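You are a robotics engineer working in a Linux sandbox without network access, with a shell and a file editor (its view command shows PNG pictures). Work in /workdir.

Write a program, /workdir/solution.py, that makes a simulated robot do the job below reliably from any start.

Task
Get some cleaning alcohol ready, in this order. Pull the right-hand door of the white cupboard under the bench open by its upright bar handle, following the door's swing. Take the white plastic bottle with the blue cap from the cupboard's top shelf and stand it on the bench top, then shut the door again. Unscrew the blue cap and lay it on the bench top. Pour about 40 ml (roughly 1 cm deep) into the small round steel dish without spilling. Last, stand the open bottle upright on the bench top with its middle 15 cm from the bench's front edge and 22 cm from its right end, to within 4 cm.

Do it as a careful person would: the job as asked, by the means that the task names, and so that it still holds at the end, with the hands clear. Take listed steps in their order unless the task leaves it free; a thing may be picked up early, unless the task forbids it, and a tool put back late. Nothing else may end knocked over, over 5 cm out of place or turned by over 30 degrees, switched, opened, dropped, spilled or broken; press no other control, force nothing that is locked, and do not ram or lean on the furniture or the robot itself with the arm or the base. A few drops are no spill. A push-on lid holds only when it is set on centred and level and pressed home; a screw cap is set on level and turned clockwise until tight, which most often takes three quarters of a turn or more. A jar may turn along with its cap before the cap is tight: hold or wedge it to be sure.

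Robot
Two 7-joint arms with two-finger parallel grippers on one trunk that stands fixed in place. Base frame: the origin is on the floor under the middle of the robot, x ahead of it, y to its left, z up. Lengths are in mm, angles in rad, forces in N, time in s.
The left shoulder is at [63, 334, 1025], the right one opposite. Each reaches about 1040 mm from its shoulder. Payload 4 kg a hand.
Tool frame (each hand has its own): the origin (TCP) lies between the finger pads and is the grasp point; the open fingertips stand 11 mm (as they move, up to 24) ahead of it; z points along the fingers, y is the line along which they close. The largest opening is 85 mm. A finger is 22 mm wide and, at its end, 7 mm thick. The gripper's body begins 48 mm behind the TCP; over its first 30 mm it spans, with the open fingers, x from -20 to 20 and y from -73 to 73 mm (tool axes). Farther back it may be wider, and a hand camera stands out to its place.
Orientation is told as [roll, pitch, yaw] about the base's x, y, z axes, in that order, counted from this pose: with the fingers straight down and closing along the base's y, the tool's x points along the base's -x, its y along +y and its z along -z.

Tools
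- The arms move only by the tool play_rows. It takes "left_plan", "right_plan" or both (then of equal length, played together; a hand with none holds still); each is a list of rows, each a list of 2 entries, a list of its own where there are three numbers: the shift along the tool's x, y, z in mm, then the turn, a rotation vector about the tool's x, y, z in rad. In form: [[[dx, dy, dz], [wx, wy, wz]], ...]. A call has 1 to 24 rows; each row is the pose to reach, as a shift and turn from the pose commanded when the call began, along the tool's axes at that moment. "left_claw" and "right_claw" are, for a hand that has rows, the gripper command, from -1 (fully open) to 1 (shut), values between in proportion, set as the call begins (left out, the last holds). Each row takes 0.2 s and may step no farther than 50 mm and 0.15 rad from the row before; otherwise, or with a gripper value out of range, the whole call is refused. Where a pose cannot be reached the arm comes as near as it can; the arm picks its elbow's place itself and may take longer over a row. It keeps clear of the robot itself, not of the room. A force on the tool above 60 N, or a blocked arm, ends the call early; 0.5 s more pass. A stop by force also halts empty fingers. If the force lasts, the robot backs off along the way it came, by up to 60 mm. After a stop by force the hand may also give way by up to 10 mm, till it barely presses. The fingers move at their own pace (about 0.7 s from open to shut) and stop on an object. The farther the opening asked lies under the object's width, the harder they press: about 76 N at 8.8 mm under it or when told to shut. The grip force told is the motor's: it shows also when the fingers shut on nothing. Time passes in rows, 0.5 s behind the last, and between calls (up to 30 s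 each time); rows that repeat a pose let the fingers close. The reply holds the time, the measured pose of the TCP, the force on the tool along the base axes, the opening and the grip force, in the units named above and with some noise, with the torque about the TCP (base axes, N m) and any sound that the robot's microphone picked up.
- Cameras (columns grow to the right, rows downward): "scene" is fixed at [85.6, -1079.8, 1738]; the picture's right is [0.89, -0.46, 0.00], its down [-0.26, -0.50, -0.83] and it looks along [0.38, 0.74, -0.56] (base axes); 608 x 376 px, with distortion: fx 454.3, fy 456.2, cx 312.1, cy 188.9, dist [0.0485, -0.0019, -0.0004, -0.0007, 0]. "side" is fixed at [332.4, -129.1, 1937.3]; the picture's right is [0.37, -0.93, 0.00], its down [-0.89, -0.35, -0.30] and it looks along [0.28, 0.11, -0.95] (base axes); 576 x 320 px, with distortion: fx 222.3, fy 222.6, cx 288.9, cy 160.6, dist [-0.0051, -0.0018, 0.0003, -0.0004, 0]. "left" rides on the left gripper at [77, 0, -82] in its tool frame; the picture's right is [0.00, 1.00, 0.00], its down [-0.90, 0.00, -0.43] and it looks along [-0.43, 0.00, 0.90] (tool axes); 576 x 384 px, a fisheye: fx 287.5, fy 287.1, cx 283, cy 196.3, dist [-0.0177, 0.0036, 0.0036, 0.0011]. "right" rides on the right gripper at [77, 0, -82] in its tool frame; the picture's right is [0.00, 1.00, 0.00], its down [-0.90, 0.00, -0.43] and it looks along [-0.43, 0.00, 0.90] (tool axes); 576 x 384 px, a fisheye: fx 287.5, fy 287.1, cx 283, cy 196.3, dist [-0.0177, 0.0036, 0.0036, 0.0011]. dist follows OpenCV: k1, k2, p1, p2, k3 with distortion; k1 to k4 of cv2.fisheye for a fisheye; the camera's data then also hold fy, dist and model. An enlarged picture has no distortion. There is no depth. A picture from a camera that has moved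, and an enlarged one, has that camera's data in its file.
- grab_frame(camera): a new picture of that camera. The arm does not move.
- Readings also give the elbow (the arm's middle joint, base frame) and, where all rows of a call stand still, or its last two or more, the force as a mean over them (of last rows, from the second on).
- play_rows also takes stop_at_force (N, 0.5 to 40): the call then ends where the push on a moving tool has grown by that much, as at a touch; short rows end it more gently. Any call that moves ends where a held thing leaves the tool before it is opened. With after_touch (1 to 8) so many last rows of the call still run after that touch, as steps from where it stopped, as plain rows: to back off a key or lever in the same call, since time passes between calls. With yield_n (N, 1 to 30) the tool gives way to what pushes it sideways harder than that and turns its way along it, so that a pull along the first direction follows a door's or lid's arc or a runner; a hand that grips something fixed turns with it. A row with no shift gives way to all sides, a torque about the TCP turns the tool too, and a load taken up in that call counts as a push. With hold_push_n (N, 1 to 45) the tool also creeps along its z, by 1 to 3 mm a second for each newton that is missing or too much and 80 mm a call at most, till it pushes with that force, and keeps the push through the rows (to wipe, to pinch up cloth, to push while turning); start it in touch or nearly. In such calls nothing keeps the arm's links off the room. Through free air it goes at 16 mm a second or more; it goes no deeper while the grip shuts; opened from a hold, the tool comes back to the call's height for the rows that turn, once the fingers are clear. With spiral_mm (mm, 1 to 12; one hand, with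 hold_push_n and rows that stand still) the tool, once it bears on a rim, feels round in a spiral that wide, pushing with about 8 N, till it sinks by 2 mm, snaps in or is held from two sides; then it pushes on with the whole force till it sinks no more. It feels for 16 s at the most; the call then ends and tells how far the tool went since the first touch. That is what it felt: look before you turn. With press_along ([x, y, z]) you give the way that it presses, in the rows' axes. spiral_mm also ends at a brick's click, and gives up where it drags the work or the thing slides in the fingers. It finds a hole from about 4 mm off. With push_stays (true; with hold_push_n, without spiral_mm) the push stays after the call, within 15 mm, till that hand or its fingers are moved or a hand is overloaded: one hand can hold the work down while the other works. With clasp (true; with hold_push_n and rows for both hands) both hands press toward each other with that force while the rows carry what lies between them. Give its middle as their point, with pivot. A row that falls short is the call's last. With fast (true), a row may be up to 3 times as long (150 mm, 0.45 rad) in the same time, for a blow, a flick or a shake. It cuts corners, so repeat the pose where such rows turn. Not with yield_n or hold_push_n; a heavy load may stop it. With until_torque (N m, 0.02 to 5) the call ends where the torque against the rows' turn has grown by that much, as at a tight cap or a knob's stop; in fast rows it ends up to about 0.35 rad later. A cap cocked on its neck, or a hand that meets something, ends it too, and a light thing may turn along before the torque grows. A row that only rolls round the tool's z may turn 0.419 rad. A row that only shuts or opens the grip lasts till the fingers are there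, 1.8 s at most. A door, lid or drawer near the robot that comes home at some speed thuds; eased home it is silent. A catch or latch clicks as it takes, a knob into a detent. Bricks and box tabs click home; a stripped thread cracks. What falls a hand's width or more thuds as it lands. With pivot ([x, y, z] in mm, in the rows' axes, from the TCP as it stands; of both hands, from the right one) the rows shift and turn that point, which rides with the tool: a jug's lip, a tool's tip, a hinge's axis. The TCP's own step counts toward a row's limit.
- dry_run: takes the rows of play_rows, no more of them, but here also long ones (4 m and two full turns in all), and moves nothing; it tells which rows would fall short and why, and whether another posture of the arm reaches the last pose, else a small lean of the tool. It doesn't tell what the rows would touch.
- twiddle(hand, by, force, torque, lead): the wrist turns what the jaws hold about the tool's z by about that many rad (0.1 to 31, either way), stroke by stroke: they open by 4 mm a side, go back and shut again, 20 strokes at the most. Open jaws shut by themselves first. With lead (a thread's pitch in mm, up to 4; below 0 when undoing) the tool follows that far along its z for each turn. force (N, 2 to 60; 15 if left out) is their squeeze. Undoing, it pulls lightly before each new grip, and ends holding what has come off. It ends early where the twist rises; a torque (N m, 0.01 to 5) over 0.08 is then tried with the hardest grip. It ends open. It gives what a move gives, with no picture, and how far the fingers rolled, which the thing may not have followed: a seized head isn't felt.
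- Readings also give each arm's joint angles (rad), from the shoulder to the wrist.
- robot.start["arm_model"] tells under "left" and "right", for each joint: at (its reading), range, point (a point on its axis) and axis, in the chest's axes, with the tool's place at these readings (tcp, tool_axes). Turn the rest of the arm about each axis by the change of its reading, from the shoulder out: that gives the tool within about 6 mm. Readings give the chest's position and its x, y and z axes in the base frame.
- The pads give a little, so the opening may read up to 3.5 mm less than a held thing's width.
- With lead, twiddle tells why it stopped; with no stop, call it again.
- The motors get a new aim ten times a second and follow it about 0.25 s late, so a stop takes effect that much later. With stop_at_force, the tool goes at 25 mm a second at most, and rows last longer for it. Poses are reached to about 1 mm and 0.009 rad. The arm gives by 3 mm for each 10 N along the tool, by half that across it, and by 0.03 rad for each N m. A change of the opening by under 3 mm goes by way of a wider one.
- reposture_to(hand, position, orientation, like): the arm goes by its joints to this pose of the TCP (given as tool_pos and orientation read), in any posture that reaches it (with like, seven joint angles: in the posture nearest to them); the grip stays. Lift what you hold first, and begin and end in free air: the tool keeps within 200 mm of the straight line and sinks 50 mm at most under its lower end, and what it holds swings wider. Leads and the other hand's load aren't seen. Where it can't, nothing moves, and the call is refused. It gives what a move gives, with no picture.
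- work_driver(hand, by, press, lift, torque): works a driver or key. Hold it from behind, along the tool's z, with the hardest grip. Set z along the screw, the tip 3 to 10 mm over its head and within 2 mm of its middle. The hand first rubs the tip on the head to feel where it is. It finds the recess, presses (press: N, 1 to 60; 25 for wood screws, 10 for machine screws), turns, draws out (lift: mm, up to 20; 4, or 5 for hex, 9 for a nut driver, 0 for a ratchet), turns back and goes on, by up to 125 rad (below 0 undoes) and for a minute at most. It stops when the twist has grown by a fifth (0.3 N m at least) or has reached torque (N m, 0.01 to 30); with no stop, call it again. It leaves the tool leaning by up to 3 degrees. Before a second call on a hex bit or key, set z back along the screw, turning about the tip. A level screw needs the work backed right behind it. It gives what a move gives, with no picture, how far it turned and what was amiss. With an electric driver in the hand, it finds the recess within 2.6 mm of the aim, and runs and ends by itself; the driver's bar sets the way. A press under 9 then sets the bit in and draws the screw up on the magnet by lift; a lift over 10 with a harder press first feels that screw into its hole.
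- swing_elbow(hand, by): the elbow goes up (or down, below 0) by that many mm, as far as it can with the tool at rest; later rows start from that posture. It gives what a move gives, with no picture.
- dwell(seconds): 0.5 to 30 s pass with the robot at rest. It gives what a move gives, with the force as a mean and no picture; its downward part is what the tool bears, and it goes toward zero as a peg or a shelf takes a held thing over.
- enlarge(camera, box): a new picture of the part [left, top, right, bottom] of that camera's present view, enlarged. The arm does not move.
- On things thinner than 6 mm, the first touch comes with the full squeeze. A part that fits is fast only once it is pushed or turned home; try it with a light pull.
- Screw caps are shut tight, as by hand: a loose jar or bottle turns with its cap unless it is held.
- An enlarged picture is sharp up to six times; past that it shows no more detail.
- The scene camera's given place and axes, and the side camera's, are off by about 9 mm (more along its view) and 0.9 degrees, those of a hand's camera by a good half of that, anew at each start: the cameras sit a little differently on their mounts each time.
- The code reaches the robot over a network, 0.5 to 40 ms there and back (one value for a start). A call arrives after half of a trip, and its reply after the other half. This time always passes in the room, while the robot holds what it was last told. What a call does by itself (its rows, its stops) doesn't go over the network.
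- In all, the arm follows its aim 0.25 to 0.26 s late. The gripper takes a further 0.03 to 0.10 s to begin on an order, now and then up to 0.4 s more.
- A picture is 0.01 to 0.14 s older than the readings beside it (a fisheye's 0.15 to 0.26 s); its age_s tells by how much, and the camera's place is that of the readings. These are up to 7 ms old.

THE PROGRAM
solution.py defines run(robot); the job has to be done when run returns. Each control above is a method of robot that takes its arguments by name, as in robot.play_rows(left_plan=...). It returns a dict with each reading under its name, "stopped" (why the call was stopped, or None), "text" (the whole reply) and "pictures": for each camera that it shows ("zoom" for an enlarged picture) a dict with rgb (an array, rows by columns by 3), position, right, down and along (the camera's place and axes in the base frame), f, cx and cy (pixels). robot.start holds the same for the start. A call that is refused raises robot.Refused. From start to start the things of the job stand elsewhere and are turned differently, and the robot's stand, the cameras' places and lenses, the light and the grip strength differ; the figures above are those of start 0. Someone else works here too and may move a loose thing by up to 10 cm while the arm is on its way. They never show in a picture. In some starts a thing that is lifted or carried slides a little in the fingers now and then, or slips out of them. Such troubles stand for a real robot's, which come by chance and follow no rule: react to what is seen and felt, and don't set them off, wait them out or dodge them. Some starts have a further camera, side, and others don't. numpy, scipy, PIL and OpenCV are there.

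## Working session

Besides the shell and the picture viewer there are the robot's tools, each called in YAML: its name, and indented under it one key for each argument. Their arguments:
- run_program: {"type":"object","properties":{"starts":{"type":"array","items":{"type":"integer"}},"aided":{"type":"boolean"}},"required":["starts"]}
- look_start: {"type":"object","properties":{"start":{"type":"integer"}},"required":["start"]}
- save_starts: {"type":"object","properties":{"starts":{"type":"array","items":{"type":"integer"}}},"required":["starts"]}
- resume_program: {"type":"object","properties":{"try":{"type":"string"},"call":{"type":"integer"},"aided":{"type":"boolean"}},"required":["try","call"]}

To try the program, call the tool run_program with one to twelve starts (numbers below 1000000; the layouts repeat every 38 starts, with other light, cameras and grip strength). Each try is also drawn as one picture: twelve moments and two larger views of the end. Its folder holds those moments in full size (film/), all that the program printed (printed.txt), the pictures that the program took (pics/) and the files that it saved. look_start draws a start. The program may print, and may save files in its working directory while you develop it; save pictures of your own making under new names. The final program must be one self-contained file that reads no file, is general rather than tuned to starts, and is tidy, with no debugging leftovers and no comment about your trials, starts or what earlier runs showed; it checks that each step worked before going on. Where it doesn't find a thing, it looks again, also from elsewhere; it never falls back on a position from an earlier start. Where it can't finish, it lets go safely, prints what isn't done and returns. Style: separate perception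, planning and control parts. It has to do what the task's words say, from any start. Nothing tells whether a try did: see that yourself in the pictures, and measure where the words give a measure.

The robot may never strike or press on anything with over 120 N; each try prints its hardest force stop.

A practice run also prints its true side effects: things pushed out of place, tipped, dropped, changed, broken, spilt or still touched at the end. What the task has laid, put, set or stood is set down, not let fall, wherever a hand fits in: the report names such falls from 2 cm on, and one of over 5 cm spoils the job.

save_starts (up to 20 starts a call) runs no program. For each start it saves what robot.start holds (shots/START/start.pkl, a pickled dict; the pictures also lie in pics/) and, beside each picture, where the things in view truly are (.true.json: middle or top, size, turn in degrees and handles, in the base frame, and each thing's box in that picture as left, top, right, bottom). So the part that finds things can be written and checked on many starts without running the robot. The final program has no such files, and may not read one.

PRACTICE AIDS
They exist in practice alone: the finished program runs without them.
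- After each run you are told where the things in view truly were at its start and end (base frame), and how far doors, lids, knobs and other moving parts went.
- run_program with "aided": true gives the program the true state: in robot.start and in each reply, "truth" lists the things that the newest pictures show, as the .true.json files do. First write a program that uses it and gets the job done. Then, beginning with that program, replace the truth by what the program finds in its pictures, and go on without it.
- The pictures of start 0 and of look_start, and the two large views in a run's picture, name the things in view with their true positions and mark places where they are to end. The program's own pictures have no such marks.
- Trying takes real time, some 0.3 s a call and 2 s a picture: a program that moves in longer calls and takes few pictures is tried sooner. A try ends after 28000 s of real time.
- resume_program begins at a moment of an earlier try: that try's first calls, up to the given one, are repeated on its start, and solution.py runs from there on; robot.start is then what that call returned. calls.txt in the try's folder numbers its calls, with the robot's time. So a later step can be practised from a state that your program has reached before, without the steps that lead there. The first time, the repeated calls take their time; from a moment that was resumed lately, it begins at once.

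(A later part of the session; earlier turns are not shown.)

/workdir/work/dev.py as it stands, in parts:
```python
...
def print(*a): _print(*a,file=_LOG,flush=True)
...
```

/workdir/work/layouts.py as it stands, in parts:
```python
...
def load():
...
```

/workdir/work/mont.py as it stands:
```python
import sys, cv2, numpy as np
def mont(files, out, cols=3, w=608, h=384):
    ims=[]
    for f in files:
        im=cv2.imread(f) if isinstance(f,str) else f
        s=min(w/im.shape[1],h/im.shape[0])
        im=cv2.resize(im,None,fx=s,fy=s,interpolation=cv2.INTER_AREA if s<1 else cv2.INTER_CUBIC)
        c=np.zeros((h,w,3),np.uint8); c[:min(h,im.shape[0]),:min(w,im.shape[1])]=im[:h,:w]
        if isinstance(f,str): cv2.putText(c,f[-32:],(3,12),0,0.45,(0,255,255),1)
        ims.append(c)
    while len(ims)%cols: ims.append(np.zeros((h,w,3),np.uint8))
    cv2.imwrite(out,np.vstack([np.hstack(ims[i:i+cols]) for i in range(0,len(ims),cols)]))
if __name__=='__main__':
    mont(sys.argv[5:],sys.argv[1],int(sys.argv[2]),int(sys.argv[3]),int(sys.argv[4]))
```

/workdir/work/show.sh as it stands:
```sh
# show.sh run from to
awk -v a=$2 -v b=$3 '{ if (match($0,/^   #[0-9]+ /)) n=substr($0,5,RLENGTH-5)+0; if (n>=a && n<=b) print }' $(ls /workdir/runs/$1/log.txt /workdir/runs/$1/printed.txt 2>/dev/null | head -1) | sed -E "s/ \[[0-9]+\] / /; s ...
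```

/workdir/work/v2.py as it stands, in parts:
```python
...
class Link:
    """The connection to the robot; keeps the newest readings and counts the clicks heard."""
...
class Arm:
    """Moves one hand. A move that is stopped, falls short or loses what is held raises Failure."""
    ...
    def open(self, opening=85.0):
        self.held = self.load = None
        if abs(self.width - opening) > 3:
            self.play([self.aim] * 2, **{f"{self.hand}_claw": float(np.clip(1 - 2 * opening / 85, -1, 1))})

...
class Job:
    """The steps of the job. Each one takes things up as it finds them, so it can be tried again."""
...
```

View /workdir/runs/015_start135/film.png

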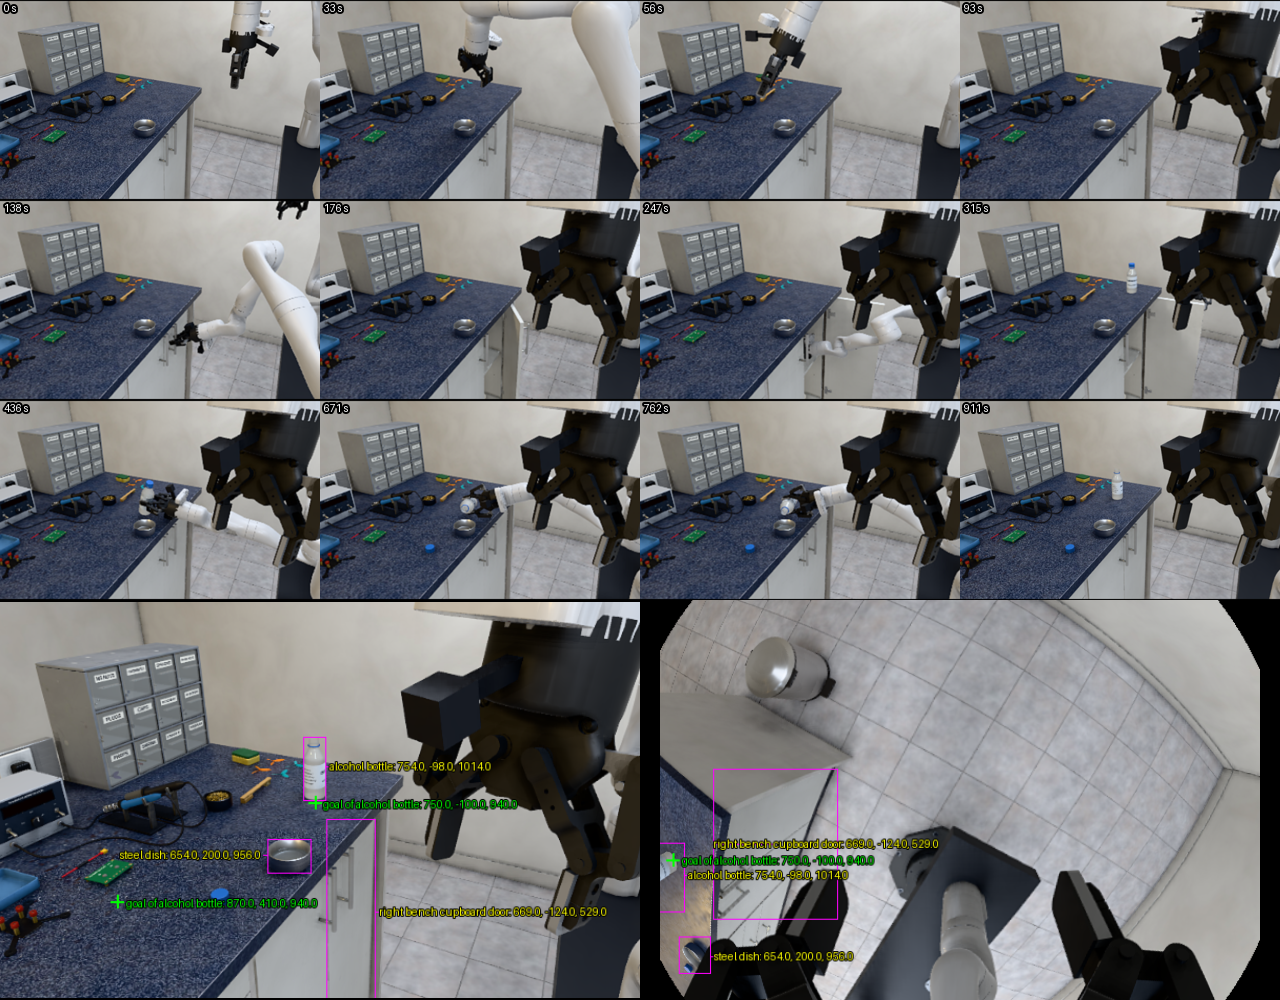

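```bash
cd /workdir; sed -n '52,62p' runs/015_start135/calls.txt | tr '\n' ';'; python3 - <<'E'
import json,glob,numpy as np
print(json.load(open('/workdir/runs/015_start135/pics/000_scene.json'))['position'])
for c in ('scene','side'):
    P=np.array([json.load(open(f))['position'] for f in glob.glob(f'/workdir/runs/01[245]*/pics/000_{c}.json')]).round().astype(int)
    print(c,sorted(P.tolist(),key=lambda p:p[1]))
E
cat > solution.py <<'E'
def run(robot):
    print(robot.start['text'][:1100])
    for c in ('scene','left','right'): robot.grab_frame(camera=c)
E
```

```text
52 90.7 s grab_frame;53 92.9 s reposture_to;54 94.9 s reposture_to;55 99.2 s reposture_to;56 102.2 s reposture_to;57 108.9 s reposture_to;58 110.4 s play_rows;59 112.5 s reposture_to;60 114.6 s reposture_to;61 115.6 s dwell;62 115.6 s grab_frame;[228.5, 903.2, 1459.2]
scene [[74, -1182, 1606], [-8, -1080, 1717], [182, -1077, 1790], [-46, -1027, 1654], [-66, -1017, 1608], [-51, -1014, 1658], [116, -975, 1888], [145, -917, 1895], [-58, -904, 1753], [44, -896, 1909], [230, -884, 1507], [-69, -880, 1841], [263, -845, 2015], [260, -831, 1522], [301, -811, 1544], [370, -764, 1560], [139, -755, 1572], [147, -739, 1586], [50, -728, 1432], [42, -705, 2038], [150, -675, 1598], [2, -661, 2015], [135, -638, 1646], [332, -619, 1765], [288, -615, 1728], [179, -615, 1642], [616, -426, 1541], [816, -301, 1593], [-227, 575, 1780], [25, 726, 1564], [126, 763, 1621], [24, 777, 1402], [8, 865, 1528], [228, 903, 1459], [-131, 1031, 1657], [226, 1111, 1688]]
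side [[292, -327, 1900], [453, -284, 1934], [325, -213, 2280], [289, -153, 1922], [428, -150, 1949], [372, -92, 1955], [226, -86, 2260], [-114, -54, 2205], [128, -52, 1906], [465, 7, 2263], [380, 16, 1961], [444, 17, 1962], [534, 39, 1888], [94, 42, 1901], [-7, 46, 2121], [172, 60, 1917], [349, 64, 1950], [103, 73, 1879], [188, 96, 1912], [276, 109, 1913], [362, 126, 2300], [-41, 129, 2210], [165, 145, 1909], [250, 148, 1935], [296, 148, 1952], [30, 149, 1900], [289, 150, 1960], [203, 157, 2280], [245, 160, 1888], [48, 164, 2231], [73, 188, 1891], [329, 214, 1944], [146, 221, 2235], [385, 230, 1955], [-73, 238, 2218], [352, 283, 1936]]
```

resume_program:
  try: "015_start135"
  call: 57

```text
start 135: the program ran to its end; ended at 109 s after 3 calls; force stops 0; side effects: none; picture: runs/016_start135/film.png
truly, at the start (base frame, mm): right bench cupboard door middle [669.0, -124.0, 529.0], turned to 0.0 degrees (shut 0.0, open 108.0); repair bench top [870.0, 410.0, 940.0], turned -90.0 degrees; steel dish middle [654.0, 200.0, 956.0], turned 111.0 degrees
truly, at the end (base frame, mm): right bench cupboard door middle [669.0, -124.0, 529.0], turned to 0.0 degrees (shut 0.0, open 108.0); repair bench top [870.0, 410.0, 940.0], turned -90.0 degrees; steel dish middle [654.0, 200.0, 956.0], turned 111.0 degrees; green circuit board middle [935.0, 370.0, 945.0], turned -85.0 degrees; red thumb nut middle [930.0, 519.0, 959.0], turned -88.0 degrees; top bench drawer unit drawer middle [866.0, 645.0, 810.0], slid to 0.0 (shut 0.0, open 475.0); red thumb nut middle [929.0, 550.0, 959.0], turned -88.0 degrees; drone frame middle [945.0, 535.0, 951.0], turned -88.0 degrees; red thumb nut middle [961.0, 520.0, 959.0], turned -88.0 degrees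; red thumb nut middle [960.0, 551.0, 959.0], turned -88.0 degrees; spliced lead middle [1005.0, 364.0, 943.0], turned -87.0 degrees; soldering iron cord middle [1003.0, 284.0, 959.0]; left bench cupboard door middle [669.0, 174.0, 529.0], turned to 0.0 degrees (shut 0.0, open 108.0); second bench drawer unit drawer middle [866.0, 645.0, 659.0], slid to 0.0 (shut 0.0, open 475.0); balance plug middle [958.0, 674.0, 942.0], turned -106.0 degrees
truly, parts that move: right bench cupboard door turns from 0 (shut) to 108 (open) degrees: 0 at the start, 0 to 0 on the way, 0 at the end; top bench drawer unit drawer slides from 0 (shut) to 475 (open) mm: 0 at the start, 0 to 0 on the way, 0 at the end; left bench cupboard door turns from 0 (shut) to 108 (open) degrees: 0 at the start, 0 to 0 on the way, 0 at the end; second bench drawer unit drawer slides from 0 (shut) to 475 (open) mm: 0 at the start, 0 to 0 on the way, 0 at the end
t: 108.9
left_tool_pos: [611.0, 395.3, 878.3]
left_orientation: [-0.379, 0.786, 3.114]
left_contact_force: [0.5, -0.1, -0.5]
left_ft_torque: [0.02, -0.02, 0.0]
left_width: 85.1
left_grip_force: 0.0
left_joint angles: [0.618, 0.675, 0.695, 2.203, -0.255, -0.337, -0.054]
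left_elbow: [282.4, 182.0, 1353.8]
right_tool_pos: [249.8, -620.4, 1279.9]
right_orientation: [0.0, 0.176, 2.091]
right_contact_force: [-1.3, -1.2, -0.5]
right_ft_torque: [0.08, -0.01, 0.02]
right_width: 85.2
right_grip_force: 0.1
right_joint angles: [1.129, 0.0, 2.176, 1.112, 0.0, 1.852, -0.003]
right_elbow: [78.8, -330.4, 1444.6]
chest position: [0.2, -0.2, 1024.8]
chest axes: [[1.0, -0.0003, 0.0001], [0.0003, 1.0, 0.0002], [-0.0001, -0.0002, 1.0]]
stops so far: 1
stopped (left hand): the arm was blocked (hand on something outside); the commanded pose is now the measured one
```

```bash
cd /workdir; cp solution.py work/probe.py; cp work/v2.py solution.py; d=$(ls -d runs/016*); ls $d/pics/*.png; python3 work/mont.py /tmp/m.png 3 560 380 $(ls $d/pics/*.png | tail -3)
```

```text
runs/016_start135/pics/077_scene.png
runs/016_start135/pics/078_left.png
runs/016_start135/pics/079_right.png
```

View /tmp/m.png

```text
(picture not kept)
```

```bash
cd /workdir; cmp solution.py work/v2.py && echo same; cat > work/x135.py <<'E'
_steps=Job.steps
Job.steps=lambda s:_steps(s)[:2]
_tr=Arm.travel
def tr(a,route,piece=0.7):
    print('ROUTE',a.hand,piece,[np.round(q,2).tolist() for q in route]); return _tr(a,route,piece)
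Arm.travel=tr
_c2=Link.call
def c2(s,name,**a):
    if 'like' in a: print('like',np.round(a['like'],2).tolist(),np.round(a['position']).tolist())
    if _N[0]>=58: raise RuntimeError('enough')
    return _c2(s,name,**a)
Link.call=c2
E
cat work/src/*.py work/dev.py work/x135.py > solution.py
grep -ho 'dq[0-9.]*' runs/01[123]*/log.txt runs/011*/printed.txt 2>/dev/null | sed 's/dq//' | python3 -c "
import sys,numpy as np
x=np.array([float(l) for l in sys.stdin]); print(len(x),[(t,int((x>t).sum())) for t in (.05,.1,.15,.2,.3,.5,.8)],np.sort(x)[-12:])"
```

```text
same
3762 [(0.05, 812), (0.1, 266), (0.15, 137), (0.2, 76), (0.3, 53), (0.5, 27), (0.8, 12)] [0.83 0.86 0.87 0.88 1.07 1.21 1.24 2.58 2.93 3.11 3.82 3.93]
```

run_program:
  starts: [135]
  aided: true

```text
start 135: the program ran to its end; ended at 106 s after 58 calls; force stops 0; side effects: none; picture: runs/017_start135/film.png
truly, at the start (base frame, mm): right bench cupboard door middle [669.0, -124.0, 529.0], turned to 0.0 degrees (shut 0.0, open 108.0); repair bench top [870.0, 410.0, 940.0], turned -90.0 degrees; steel dish middle [654.0, 200.0, 956.0], turned 111.0 degrees
truly, at the end (base frame, mm): right bench cupboard door middle [669.0, -124.0, 529.0], turned to 0.0 degrees (shut 0.0, open 108.0); repair bench top [870.0, 410.0, 940.0], turned -90.0 degrees; steel dish middle [654.0, 200.0, 956.0], turned 111.0 degrees; left bench cupboard door middle [669.0, 174.0, 529.0], turned to 0.0 degrees (shut 0.0, open 108.0); green circuit board middle [935.0, 370.0, 945.0], turned -85.0 degrees
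truly, parts that move: right bench cupboard door turns from 0 (shut) to 108 (open) degrees: 0 at the start, 0 to 0 on the way, 0 at the end; top bench drawer unit drawer slides from 0 (shut) to 475 (open) mm: 0 at the start, 0 to 0 on the way, 0 at the end; left bench cupboard door turns from 0 (shut) to 108 (open) degrees: 0 at the start, 0 to 0 on the way, 0 at the end
```

```bash
cd /workdir; cp work/v2.py solution.py; bash work/show.sh 017_start135 48 58 q | cut -c1-260; grep -a ROUTE runs/017_start135/log.txt | tail -2
```

```text
#48 t=84.6 grab_frame {camera: right}  
BEGIN look at the bench 200 (right,np.float64(1.0))
ROUTE right 0.7 [[2.52,-0.94,1.28,1.19,0.95,1.48,1.09],[2.03,-0.75,1.29,1.69,0.83,0.98,-0.17]]
like [2.28,-0.85,1.28,1.44,0.89,1.23,0.46] [612.0,-219.0,1158.0]
#49 t=87.2 rp R [611.8,-217.9,1158.5] F[1.1,-0.1,-0.1] T[0.01,0.01,0.04] w85.2/0.1 q[2.28,-0.85,1.28,1.44,0.89,1.23,0.46] dq0.00 
like [2.03,-0.75,1.29,1.69,0.83,0.98,-0.17] [583.0,-248.0,1136.0]
#50 t=89.7 rp R [582.8,-247.6,1135.5] F[0.8,0.2,0.0] T[-0.01,0.0,0.02] w85.2/0.0 q[2.02,-0.73,1.31,1.69,0.79,0.96,-0.14] dq0.03 
#52 t=90.7 grab_frame {camera: right}  
BEGIN draw the hand clear 45 (right,np.float64(0.49))
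ROUTE right 0.7 [[2.02,-0.73,1.31,1.69,0.79,0.96,-0.14],[1.25,-0.01,2.3,1.11,0.0,1.85,-0.0]]
like [1.64,-0.37,1.8,1.4,0.4,1.41,-0.07] [460.0,-561.0,1147.0]
#53 t=92.9 rp R [459.5,-561.4,1147.0] F[0.8,-0.5,0.0] T[-0.01,-0.01,-0.03] w85.2/0.1 q[1.64,-0.36,1.81,1.4,0.39,1.4,-0.06] dq0.01 
like [1.25,-0.01,2.3,1.11,0.0,1.85,-0.0] [250.0,-620.0,1280.0]
#54 t=94.9 rp R [249.7,-619.4,1280.9] F[-1.0,0.7,0.7] T[0.01,0.0,0.0] w85.2/0.1 q[1.12,-0.0,2.16,1.11,0.0,1.86,-0.0] dq0.13 
BENCH [3.1 1.1] 0.05
SEE find_dish [52,520,940] err [0.7 1.1]  0
BEGIN reach the handle 313 (left,np.float64(1.0))
ROUTE left 0.7 [[-0.4,0.01,0.6,1.1,0.0,1.85,-0.04],[0.59,1.29,0.44,2.13,1.58,1.4,0.86],[0.93,1.04,-0.26,2.05,1.87,1.1,0.53],[0.82,0.95,-0.23,1.94,2.02,1.08,0.37]]
like [-0.07,0.44,0.55,1.44,0.53,1.7,0.26] [290.0,638.0,1120.0]
#55 t=99.5 rp L [290.1,637.9,1119.7] F[0.9,-0.3,-0.2] T[0.02,0.01,-0.04] w85.1/0.1 q[-0.08,0.44,0.52,1.44,0.54,1.71,0.25] dq0.03 
like [0.26,0.87,0.5,1.79,1.06,1.55,0.56] [384.0,627.0,1061.0]
#56 t=101.8 rp L [384.8,626.8,1061.1] F[0.4,0.6,0.1] T[-0.02,-0.01,-0.01] w85.1/0.1 q[0.26,0.86,0.49,1.79,1.06,1.55,0.56] dq0.01 
like [0.59,1.29,0.44,2.13,1.58,1.4,0.86] [508.0,522.0,934.0]
#57 t=104.0 rp L [508.4,522.4,934.2] F[0.3,0.3,-0.2] T[0.0,0.08,-0.02] w85.1/0.1 q[0.58,1.29,0.43,2.13,1.59,1.41,0.86] dq0.02 
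like [0.76,1.17,0.09,2.09,1.73,1.25,0.7] [553.0,305.0,799.0]
#58 t=105.7 rp L [553.4,305.2,799.4] F[0.2,0.8,0.7] T[0.02,0.02,-0.02] w85.1/0.1 q[0.76,1.17,0.09,2.09,1.72,1.25,0.7] dq0.00 
like [0.93,1.04,-0.26,2.05,1.87,1.1,0.53] [468.0,20.0,744.0]
Giving up: enough. Not done: open the cupboard door.
BEGIN draw the hand clear 51 (left,np.float64(0.49))
ROUTE left 0.7 [[0.76,1.17,0.09,2.09,1.72,1.25,0.7],[0.7,0.76,0.27,2.23,1.17,1.56,0.63],[0.05,0.0,1.06,1.11,0.0,1.86,-0.03]]
like [0.7,0.76,0.27,2.23,1.17,1.56,0.63] [390.0,471.0,1051.0]
re_to",hand=self.hand,position=pose[:3,3].tolist(),
~~~~~~~~~~~~~~^^^^^^^^^^^^^^^^^^^^^^^^^^^^^^^^^^^^^^^^^^^^^^^^^^^^^^^^^^^^^^^
orientation=orientation_of(pose).tolist(),like=joints.tolist())["stopped"]
^^^^^^^^^^^^^^^^^^^^^^^^^^^^^^^^^^^^^^^^^^^^^^^^^^^^^^^^^^^^^^^^
File "solution.py",line 1830,in c2
if _N[0]>=58: raise RuntimeError(enough)
^^^^^^^^^^^^^^^^^^^^^^^^^^^^
RuntimeError: enough

END t 105.7 poured 0.0 {dish: [52,520]}
ROUTE left 0.7 [[-0.4, 0.01, 0.6, 1.1, 0.0, 1.85, -0.04], [0.59, 1.29, 0.44, 2.13, 1.58, 1.4, 0.86], [0.93, 1.04, -0.26, 2.05, 1.87, 1.1, 0.53], [0.82, 0.95, -0.23, 1.94, 2.02, 1.08, 0.37]]
ROUTE left 0.7 [[0.76, 1.17, 0.09, 2.09, 1.72, 1.25, 0.7], [0.7, 0.76, 0.27, 2.23, 1.17, 1.56, 0.63], [0.05, 0.0, 1.06, 1.11, 0.0, 1.86, -0.03]]
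```

```bash
cd /workdir; ls; ls runs; wc -l work/src/*.py; cat work/build.sh; cat work/probe.py
```

```text
log.txt
pics
runs
shots
solution.py
start0
work
003_start38
004_start0
005_start0
005_start2
005_start6
005_start8
006_start0
006_start12
006_start5
007_start5
008_start5
009_start5
010_start12
011_start39
011_start40
011_start41
011_start42
011_start44
011_start45
011_start46
011_start48
011_start62
011_start64
011_start65
011_start75
012_start100
012_start107
012_start40
012_start42
012_start46
012_start77
012_start79
012_start83
012_start85
012_start87
012_start89
012_start91
013_start100
013_start107
013_start40
013_start46
013_start77
013_start87
014_start114
014_start119
014_start120
014_start124
014_start126
014_start128
014_start130
014_start131
014_start132
014_start133
014_start134
014_start151
015_start135
015_start136
015_start137
015_start139
015_start140
015_start141
015_start142
015_start143
015_start144
015_start146
015_start147
015_start148
016_start135
017_start135
  119 work/src/10_geometry.py
   85 work/src/20_workplace.py
  249 work/src/30_perception.py
  134 work/src/35_bottle.py
   32 work/src/38_dose.py
  264 work/src/40_planning.py
  262 work/src/45_strokes.py
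  175 work/src/50_control.py
  412 work/src/60_job.py
 1732 total
cd /workdir; cat work/src/*.py | sed -e :a -e '/^\n*$/{$d;N;ba' -e '}' > solution.py; python3 -c "import solution"; rm -rf __pycache__; wc -l solution.py
def run(robot):
    print(robot.start['text'][:1100])
    for c in ('scene','left','right'): robot.grab_frame(camera=c)
```

```bash
cd /workdir; cat work/src/40_planning.py
```

```text
# ======================================================================================
# Planning: arms, obstacles, postures and routes
# ======================================================================================

class ArmModel:
    """Kinematics and a sphere hull of one arm. Joint angles come as stacks, one row a posture."""

    # Spheres along the links: between which joints, how far along, and the radius.
    LINKS = [(1, 3, 0.25, 70), (1, 3, 0.45, 65), (1, 3, 0.65, 65), (1, 3, 0.82, 72), (1, 3, 1, 88),
             (3, 5, 0.25, 68), (3, 5, 0.5, 58), (3, 5, 0.75, 62), (3, 5, 1, 76), (5, 6, 0.35, 58), (5, 6, 0.7, 52)]
    BOTTLE = np.array([(0, 0, 20, 30), (0, 0, 56, 27), (0, 0, 92, 27), (0, 0, 136, 16)], float)

    def __init__(self, model, chest):
        self.reference = np.array(model["at"])
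        self.low, self.high = np.array(model["range"]).T
        self.points = apply(chest, model["point"])
        self.axes = unit(np.array(model["axis"])) @ chest[:3, :3].T
        tool = shift(*model["tcp"])
        tool[:3, :3] = np.array(model["tool_axes"]).T
        self.tool = chest @ tool
        self.skew = np.array([np.cross(np.eye(3), axis) for axis in self.axes])
        self.shoulder = self.points[1]

    def forward(self, joints):
        """Tool poses, and a point on and the direction of each joint's axis."""
        change = (joints - self.reference)[:, :, None, None]
        turns = np.eye(3) + np.sin(change) * self.skew + (1 - np.cos(change)) * (self.skew @ self.skew)
        points, axes = np.empty((2, len(joints), 7, 3))
        rotation, offset = np.eye(3), np.zeros(3)
        for i in range(7):
            points[:, i] = rotation @ self.points[i] + offset
            axes[:, i] = rotation @ self.axes[i]
            rotation = rotation @ turns[:, i]
            offset = points[:, i] - rotation @ self.points[i]
        motion = np.tile(np.eye(4), (len(joints), 1, 1))
        motion[:, :3, :3], motion[:, :3, 3] = rotation, offset
        return motion @ self.tool, points, axes

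    def solve(self, joints, targets, rounds):
        """Move to the targets by least joint motion, as the arm itself does in rows.

        Returns the joints, whether each target was reached, and the distance from a singularity.
        """
        for remaining in range(rounds, -1, -1):
            tool, points, axes = self.forward(joints)
            twist = np.cross(tool[:, :3, :3], targets[:, :3, :3], axis=1).sum(2) / 2
            facing = np.sum(tool[:, :3, :3] * targets[:, :3, :3], axis=(1, 2)) > 1
            twist[~facing] /= norm(twist[~facing])[:, None] + 1e-9
            error = np.hstack([(targets[:, :3, 3] - tool[:, :3, 3]) / 300, twist])
            jacobian = np.dstack([np.cross(axes, tool[:, None, :3, 3] - points) / 300, axes])
            square = jacobian.swapaxes(1, 2) @ jacobian
            if remaining:
                step = (jacobian @ np.linalg.solve(square + 1e-3 * np.eye(6), error[..., None]))[..., 0]
                joints = joints + step / np.maximum(1, np.abs(step).max(1) / 0.6)[:, None]
        return joints, norm(error) < 0.01, np.sqrt(np.abs(np.linalg.eigvalsh(square)[:, 0]))

    def joint_room(self, joints):
        return np.minimum(joints - self.low, self.high - joints).min(1)

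    def hull(self, joints, opening, load=None):
        """Centres and radii of spheres round the arm (generously), the hand and a held bottle."""
        tool, points, _ = self.forward(joints)
        hand = [(0, 0, -95, 43), (0, 0, -140, 45), (80, 0, -92, 28), (-48, 0, -105, 26)]
        for side in (-1, 1):
            hand += [(55, 25 * side, -160, 30), (0, side * (opening / 2 + 3), 6, 13),
                     (0, side * (opening / 2 + 9), -22, 16), (0, side * (opening / 4 + 29), -60, 26)]
        parts = [(tool, np.array(hand))]
        if load is not None:
            parts.append((tool @ load, self.BOTTLE))
        centres = [np.stack([points[:, a] + share * (points[:, b] - points[:, a]) for a, b, share, _ in self.LINKS], 1)]
        centres += [spheres[:, :3] @ pose[:, :3, :3].swapaxes(1, 2) + pose[:, None, :3, 3] for pose, spheres in parts]
        radii = [[link[3] for link in self.LINKS]] + [spheres[:, 3] for _, spheres in parts]
        return np.hstack(centres), np.hstack(radii)


@dataclass
class ArmState:
    """An arm as it is expected to stand later."""
    model: ArmModel
    joints: np.ndarray
    aim: np.ndarray
    width: float
    load: np.ndarray


@dataclass
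class Stop:
    """A tool pose on a stroke, with the state of things on the straight way to it."""
    pose: np.ndarray
    opening: float = 85.0
    load: np.ndarray = None  # the held bottle's foot in the tool frame
    door: float = None  # the door's angle where it differs from the present one
    ignore: tuple = ()  # obstacles that are meant to be touched or passed closely


@dataclass
class Stroke:
    """One way of doing a step: a hand and the straight moves that it makes."""
    hand: str
    stops: list
    cost: float = 0.0
    details: object = None
    start: np.ndarray = None  # the posture to begin in; None if the hand goes straight there from where it is
    end: np.ndarray = None  # the posture that it ends in
    margin: float = 0.0  # 1 is ample room to obstacles, joint limits and singularities; 0 is none

    @property
    def poses(self):
        return [stop.pose for stop in self.stops]


def of_hand(strokes, hand):
    return [stroke for stroke in strokes if stroke.hand == hand]


def best_first(strokes):
    feasible = [stroke for stroke in strokes if stroke.margin > 0]
    return sorted(feasible, key=lambda stroke: stroke.cost - stroke.margin + 0.06 / stroke.margin)


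class Planner:
    """Chooses among strokes, and finds routes through free air between postures."""

    STAND = [Box(np.eye(4), (-115, -465, 700), (172, 465, 745)),  # plate
             Box(np.eye(4), (-115, -120, 0), (130, 120, 700)),  # column
             Box(np.eye(4), (-105, -35, 745), (-35, 35, 1400)),  # mast
             Box(np.eye(4), (-140, -85, 1370), (40, 85, 1580))]  # head

    def __init__(self, arms, room):
        self.arms, self.room = arms, room
        self.random = np.random.default_rng(0)

    def clearance(self, hand, joints, stop):
        """Least distance of each posture from the room, the stand and the other arm."""
        model, second = self.arms[hand].model, self.arms[other(hand)]
        centres, radii = model.hull(joints, stop.opening, stop.load)
        links = len(model.LINKS)
        free = np.full(centres.shape[:2], np.inf)
        for name, box in self.room.obstacles(stop.door) + [("stand", box) for box in self.STAND]:
            if name != "bottle" or all(holder.load is None for holder in (stop, *self.arms.values())):
                part = np.s_[:, :links + 2] if name in stop.ignore else np.s_[:]
                free[part] = np.minimum(free[part], box.distance(centres[part]))
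        for arm, first in ((model, 6), (second.model, 0)):
            base = Box(shift(*arm.shoulder), (0, 0, -300), (0, 0, 0))
            free[:, first:] = np.minimum(free, base.distance(centres) - 75)[:, first:]
        others, sizes = second.model.hull(second.joints[None], second.width, second.load)
        apart = distance_matrix(centres.reshape(-1, 3), others[0]).reshape(*free.shape, len(sizes)) - sizes - 10
        if "other hand" in stop.ignore:
            apart[:, links:, links:] = np.inf
        return (np.minimum(free, apart.min(2)) - radii).min(1)

    def postures(self, hand, targets, tries):
        """Distinct postures that reach the targets, found from random seeds, and the target of each."""
        model = self.arms[hand].model
        index = np.repeat(np.arange(len(targets)), tries)
        seeds = self.random.uniform(model.low, model.high, (len(index), 7))
        seeds[::3] = self.arms[hand].joints + self.random.normal(0, 0.4, seeds[::3].shape)
        seeds[::tries] = self.arms[hand].joints
        joints, reached, _ = model.solve(seeds, targets[index], 25)
        joints, index = ((joints + np.pi) % (2 * np.pi) - np.pi)[reached], index[reached]
        distinct = np.unique(np.c_[index, np.round(joints / 0.4)], axis=0, return_index=True)[1]
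        return joints[distinct], index[distinct]

    def follow(self, strokes, starts, index, before):
        """Play one hand's like-shaped strokes through from the given postures and tool poses."""
        hand = strokes[0].hand
        model = self.arms[hand].model
        margins, joints = np.ones(len(starts)), starts.copy()
        for stops in zip(*(stroke.stops for stroke in strokes)):
            after, loads = np.array([stop.pose for stop in stops]), np.array([stop.load for stop in stops])
            for poses in between(before, after, 35, 0.15):
                live = np.flatnonzero(margins > 0)
                if not len(live):
                    return []
                stop = stops[0] if stops[0].load is None else replace(stops[0], load=loads[index[live]])
                joints[live], reached, agility = model.solve(joints[live], poses[index[live]], 3)
                margins[live] = np.minimum.reduce([
                    margins[live], reached, self.clearance(hand, joints[live], stop) / 20,
                    (model.joint_room(joints[live]) - 0.04) / 0.3, (agility - 0.04) / 0.1])
            before = after
        travel = 0.03 * norm(starts - self.arms[hand].joints)
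        return [replace(strokes[number], start=start, end=end, margin=margin, cost=strokes[number].cost + cost)
                for number, start, end, margin, cost in zip(index, starts, joints, margins, travel) if margin > 0]

    def rank(self, strokes, tries=48):
        """The strokes that are feasible from some posture, with that posture, the best first."""
        ranked = []
        for hand in HANDS:
            own = of_hand(strokes, hand)
            if own:
                firsts = np.array([stroke.poses[0] for stroke in own])
                ranked += self.follow(own, *self.postures(hand, firsts, tries), firsts)
        return best_first(ranked)

    def onward(self, strokes):
        """Those of one hand's strokes that it can go straight on to, the best first."""
        if not strokes:
            return []
        arm, count = self.arms[strokes[0].hand], len(strokes)
        starts, aims = np.tile(arm.joints, (count, 1)), np.tile(arm.aim, (count, 1, 1))
        feasible = self.follow(strokes, starts, np.arange(count), aims)
        return best_first(replace(stroke, start=None) for stroke in feasible)

    def with_sequel(self, ranked, sequel, tries=30):
        """Those ranked strokes after which `sequel(planner, hand)` finds a way on, judged together with it."""
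        kept = []
        for stroke in best_first(stroke for hand in HANDS for stroke in of_hand(ranked, hand)[:tries]):
            last = stroke.stops[-1]
            later = ArmState(self.arms[stroke.hand].model, stroke.end, last.pose, last.opening, last.load)
            for following in sequel(Planner({**self.arms, stroke.hand: later}, self.room), stroke.hand)[:1]:
                kept.append(replace(stroke, margin=min(stroke.margin, following.margin),
                                    cost=stroke.cost + following.cost))
            if kept and kept[-1].margin > 0.7 * stroke.margin:
                break
        return best_first(kept)

    def route(self, hand, goal, upright):
        """Postures that lead from the present one to `goal` by clear straight lines in joint space; or None.

        A held bottle gets room to slide in the fingers on the way, and is kept about `upright` if asked.
        """
        arm = self.arms[hand]
        model, start, ends = arm.model, arm.joints, np.array([arm.joints, goal])
        loads = [None] if arm.load is None else [arm.load, arm.load @ shift(z=-40)]

        def room(joints):
            return np.min([self.clearance(hand, joints, Stop(arm.aim, arm.width, load)) for load in loads], axis=0)

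        room_at_ends = room(ends)

        def is_clear(joints):
            apart = np.abs(joints[:, None] - ends).max(2)
            clear = room(joints) > np.minimum((room_at_ends - 3 + 40 * apart).min(1), 30)
            if upright and arm.load is not None:
                clear &= (model.forward(joints)[0] @ arm.load)[:, 2, 2] > np.cos(30 * DEG)
            return clear

        def grow(tree, towards):
            nearest = min(tree, key=lambda branch: norm(branch[-1] - towards))
            steps = spaced(nearest[-1], towards, 0.04)
            clear = int(np.cumprod(is_clear(steps)).sum())
            if clear:
                tree.append(nearest + [steps[clear - 1 if clear == len(steps) else clear // 2]])
            return clear == len(steps)

        forth, back = [[start]], [[goal]]
        for attempt in range(300):
            first, second = (forth, back) if attempt % 2 else (back, forth)
            if grow(second, first[-1][-1]):
                break
            near = start + self.random.random() * (goal - start) + self.random.normal(0, 0.4 + attempt / 150, 7)
            grow(second, np.clip(near, model.low + 0.15, model.high - 0.15))
        else:
            return None
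        corners = forth[-1] + back[-1][-2::-1]
        rest = np.vstack([spaced(a, b, 0.2) for a, b in zip(corners, corners[1:])])
        route = [start]
        while len(rest):
            last = next((i for i in range(len(rest) - 1, 0, -1) if is_clear(spaced(route[-1], rest[i], 0.04)).all()), 0)
            route.append(rest[last])
            rest = rest[last + 1:]
        return route
```

```bash
cd /workdir; cat work/src/50_control.py
```

```text
# ======================================================================================
# Control
# ======================================================================================

class Refusal(Failure):
    """A call that the robot has refused."""


class Loss(Failure):
    """A held thing has left the fingers."""

    def __init__(self, name, position):
        super().__init__(f"the {name} has slipped out of the hand")
        self.name, self.position = name, position


class Link:
    """The connection to the robot; keeps the newest readings and counts the clicks heard."""

    def __init__(self, robot):
        self.robot = robot
        self.readings = dict(robot.start)
        self.clicks = 0

    def call(self, name, **arguments):
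        try:
            reply = getattr(self.robot, name)(**arguments)
        except self.robot.Refused as refusal:
            raise Refusal(f"{name} was refused: {refusal}") from refusal
        self.readings.update(reply)
        self.clicks += "click" in reply["text"]
        return reply


class Eyes:
    """Takes pictures with the hand cameras."""

    def __init__(self, link, arms):
        self.link, self.arms = link, arms
        self.mounts = {hand: np.eye(4) for hand in HANDS}
        self.whites = {hand: np.zeros(3) for hand in HANDS}

    def look(self, hand):
        self.link.call("dwell", seconds=0.5)  # a picture is older than its readings, so the hand must be at rest
        hulls = [arm.model.hull(arm.joints[None], arm.width) for arm in self.arms.values()]
        picture = self.link.call("grab_frame", camera=hand)["pictures"][hand]
        return View(picture, self.mounts[hand], self.whites[hand], [(centres[0], radii) for centres, radii in hulls])


class Arm:
    """Moves one hand. A move that is stopped, falls short or loses what is held raises Failure."""

    GIVE = np.array([0.15, 0.15, 0.3])  # mm for each newton along the tool's axes

    def __init__(self, link, hand):
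        self.link, self.hand = link, hand
        chest = shift(*link.readings["chest position"])
        chest[:3, :3] = np.array(link.readings["chest axes"]).T
        self.model = ArmModel(link.readings["arm_model"][hand], chest)
        self.aim = self.pose  # the commanded pose, from which rows are counted
        self.held = None  # the name of what the fingers are closed on
        self.held_width = 0.0
        self.load = None  # the held bottle's foot in the tool frame

    def reading(self, name):
        return np.array(self.link.readings[f"{self.hand}_{name}"], float)

    @property
    def pose(self):
        return pose_from_reading(self.reading("tool_pos"), self.reading("orientation"))

    @property
    def joints(self):
        return self.reading("joint angles")

    @property
    def width(self):
        return float(self.reading("width"))

    def check_hold(self):
        if self.held and self.width < self.held_width - 3.5:
            name, self.held, self.load = self.held, None, None
            raise Loss(name, self.pose[:3, 3])

    def play(self, poses, **options):
        """Play one row for each pose; tells whether a touch that was asked for ended them."""
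        for first in range(0, len(poses), 24):
            part = poses[first:first + 24]
            steps = invert(self.aim) @ np.array(part)
            rows = [[step[:3, 3].tolist(), rotation_vector(step).tolist()] for step in steps]
            stopped = self.link.call("play_rows", **{f"{self.hand}_plan": rows}, **options)["stopped"]
            astray = gap(self.pose, part[-1])[0] > 12
            self.aim = self.pose if stopped or astray else part[-1]
            self.check_hold()
            if stopped and "stop_at_force" in options:
                return True
            if stopped or astray:
                raise Failure(stopped or f"the {self.hand} hand fell short")
        return False

    def move(self, *poses, step=25.0, angle_step=0.08, **options):
        """Go straight through the poses; tells whether a touch that was asked for ended the move."""
        rows = [self.aim]
        for pose in poses:
            rows += between(rows[-1], pose, step, angle_step)
        return self.play(rows[1:], **options)

    def carry(self, *poses):
        """Go straight through the poses at a pace that suits an open bottle."""
        self.move(*poses, step=15, angle_step=0.05)

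    def travel(self, route, piece=0.7):
        """Follow a route by the joints, in pieces short enough to stay close to it."""
        for start, end in zip(route, route[1:]):
            for joints in spaced(start, end, piece):
                pose = self.model.forward(joints[None])[0][0]
                try:
                    stopped = self.link.call("reposture_to", hand=self.hand, position=pose[:3, 3].tolist(),
                                             orientation=orientation_of(pose).tolist(), like=joints.tolist())["stopped"]
                except Refusal:
                    if piece < 0.05:
                        raise
                    self.travel([self.joints, joints], piece / 2.5)
                    continue
                self.aim = self.pose if stopped else pose
                self.check_hold()
                if stopped:
                    raise Failure(stopped)

    def open(self, opening=85.0):
        self.held = self.load = None
        if abs(self.width - opening) > 3:
            self.play([self.aim] * 2, **{f"{self.hand}_claw": float(np.clip(1 - 2 * opening / 85, -1, 1))})

    def seize(self, name, width):
        """Close on a thing of that width, and make sure that it is between the fingers."""
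        self.open(width - 7)
        if not width - 3.6 < self.width < width + 4:
            raise Failure(f"the {self.hand} hand closed to {self.width:.0f} mm and not on the {name}")
        self.held, self.held_width = name, self.width

    def unscrew(self):
        """Turn the held cap until it is off its thread."""
        self.held = None
        for _ in range(3):
            told = self.link.call("twiddle", hand=self.hand, by=-12, force=40, lead=-3)["text"]
            self.aim = self.pose
            if "come off" in told:
                self.held = "cap"
                return self.check_hold()
        raise Failure("the cap does not come off")

    def mean_force(self, seconds):
        self.link.call("dwell", seconds=seconds)
        self.check_hold()
        return self.reading("mean force")

    def ease(self):
        """Give way to what the fingers are closed on."""
        for _ in range(3):
            force = self.mean_force(0.5)
            if norm(force) < 3:
                break
            self.move(self.aim @ shift(*force @ self.aim[:3, :3] * self.GIVE))

    def lower_onto(self, pose):
        """Lower what is held to about that pose, until it bears on the bench."""
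        early = self.move(shift(z=9) @ pose, step=5, stop_at_force=5)
        if not early and not self.move(shift(z=-20) @ pose, step=1.5, stop_at_force=3):
            raise Failure(f"the {self.held} met nothing to rest on")
        if self.aim[2, 3] > pose[2, 3] + 20:
            self.move(shift(z=20) @ self.aim, step=5)
            raise Failure(f"the {self.held} met something above the bench top")
```

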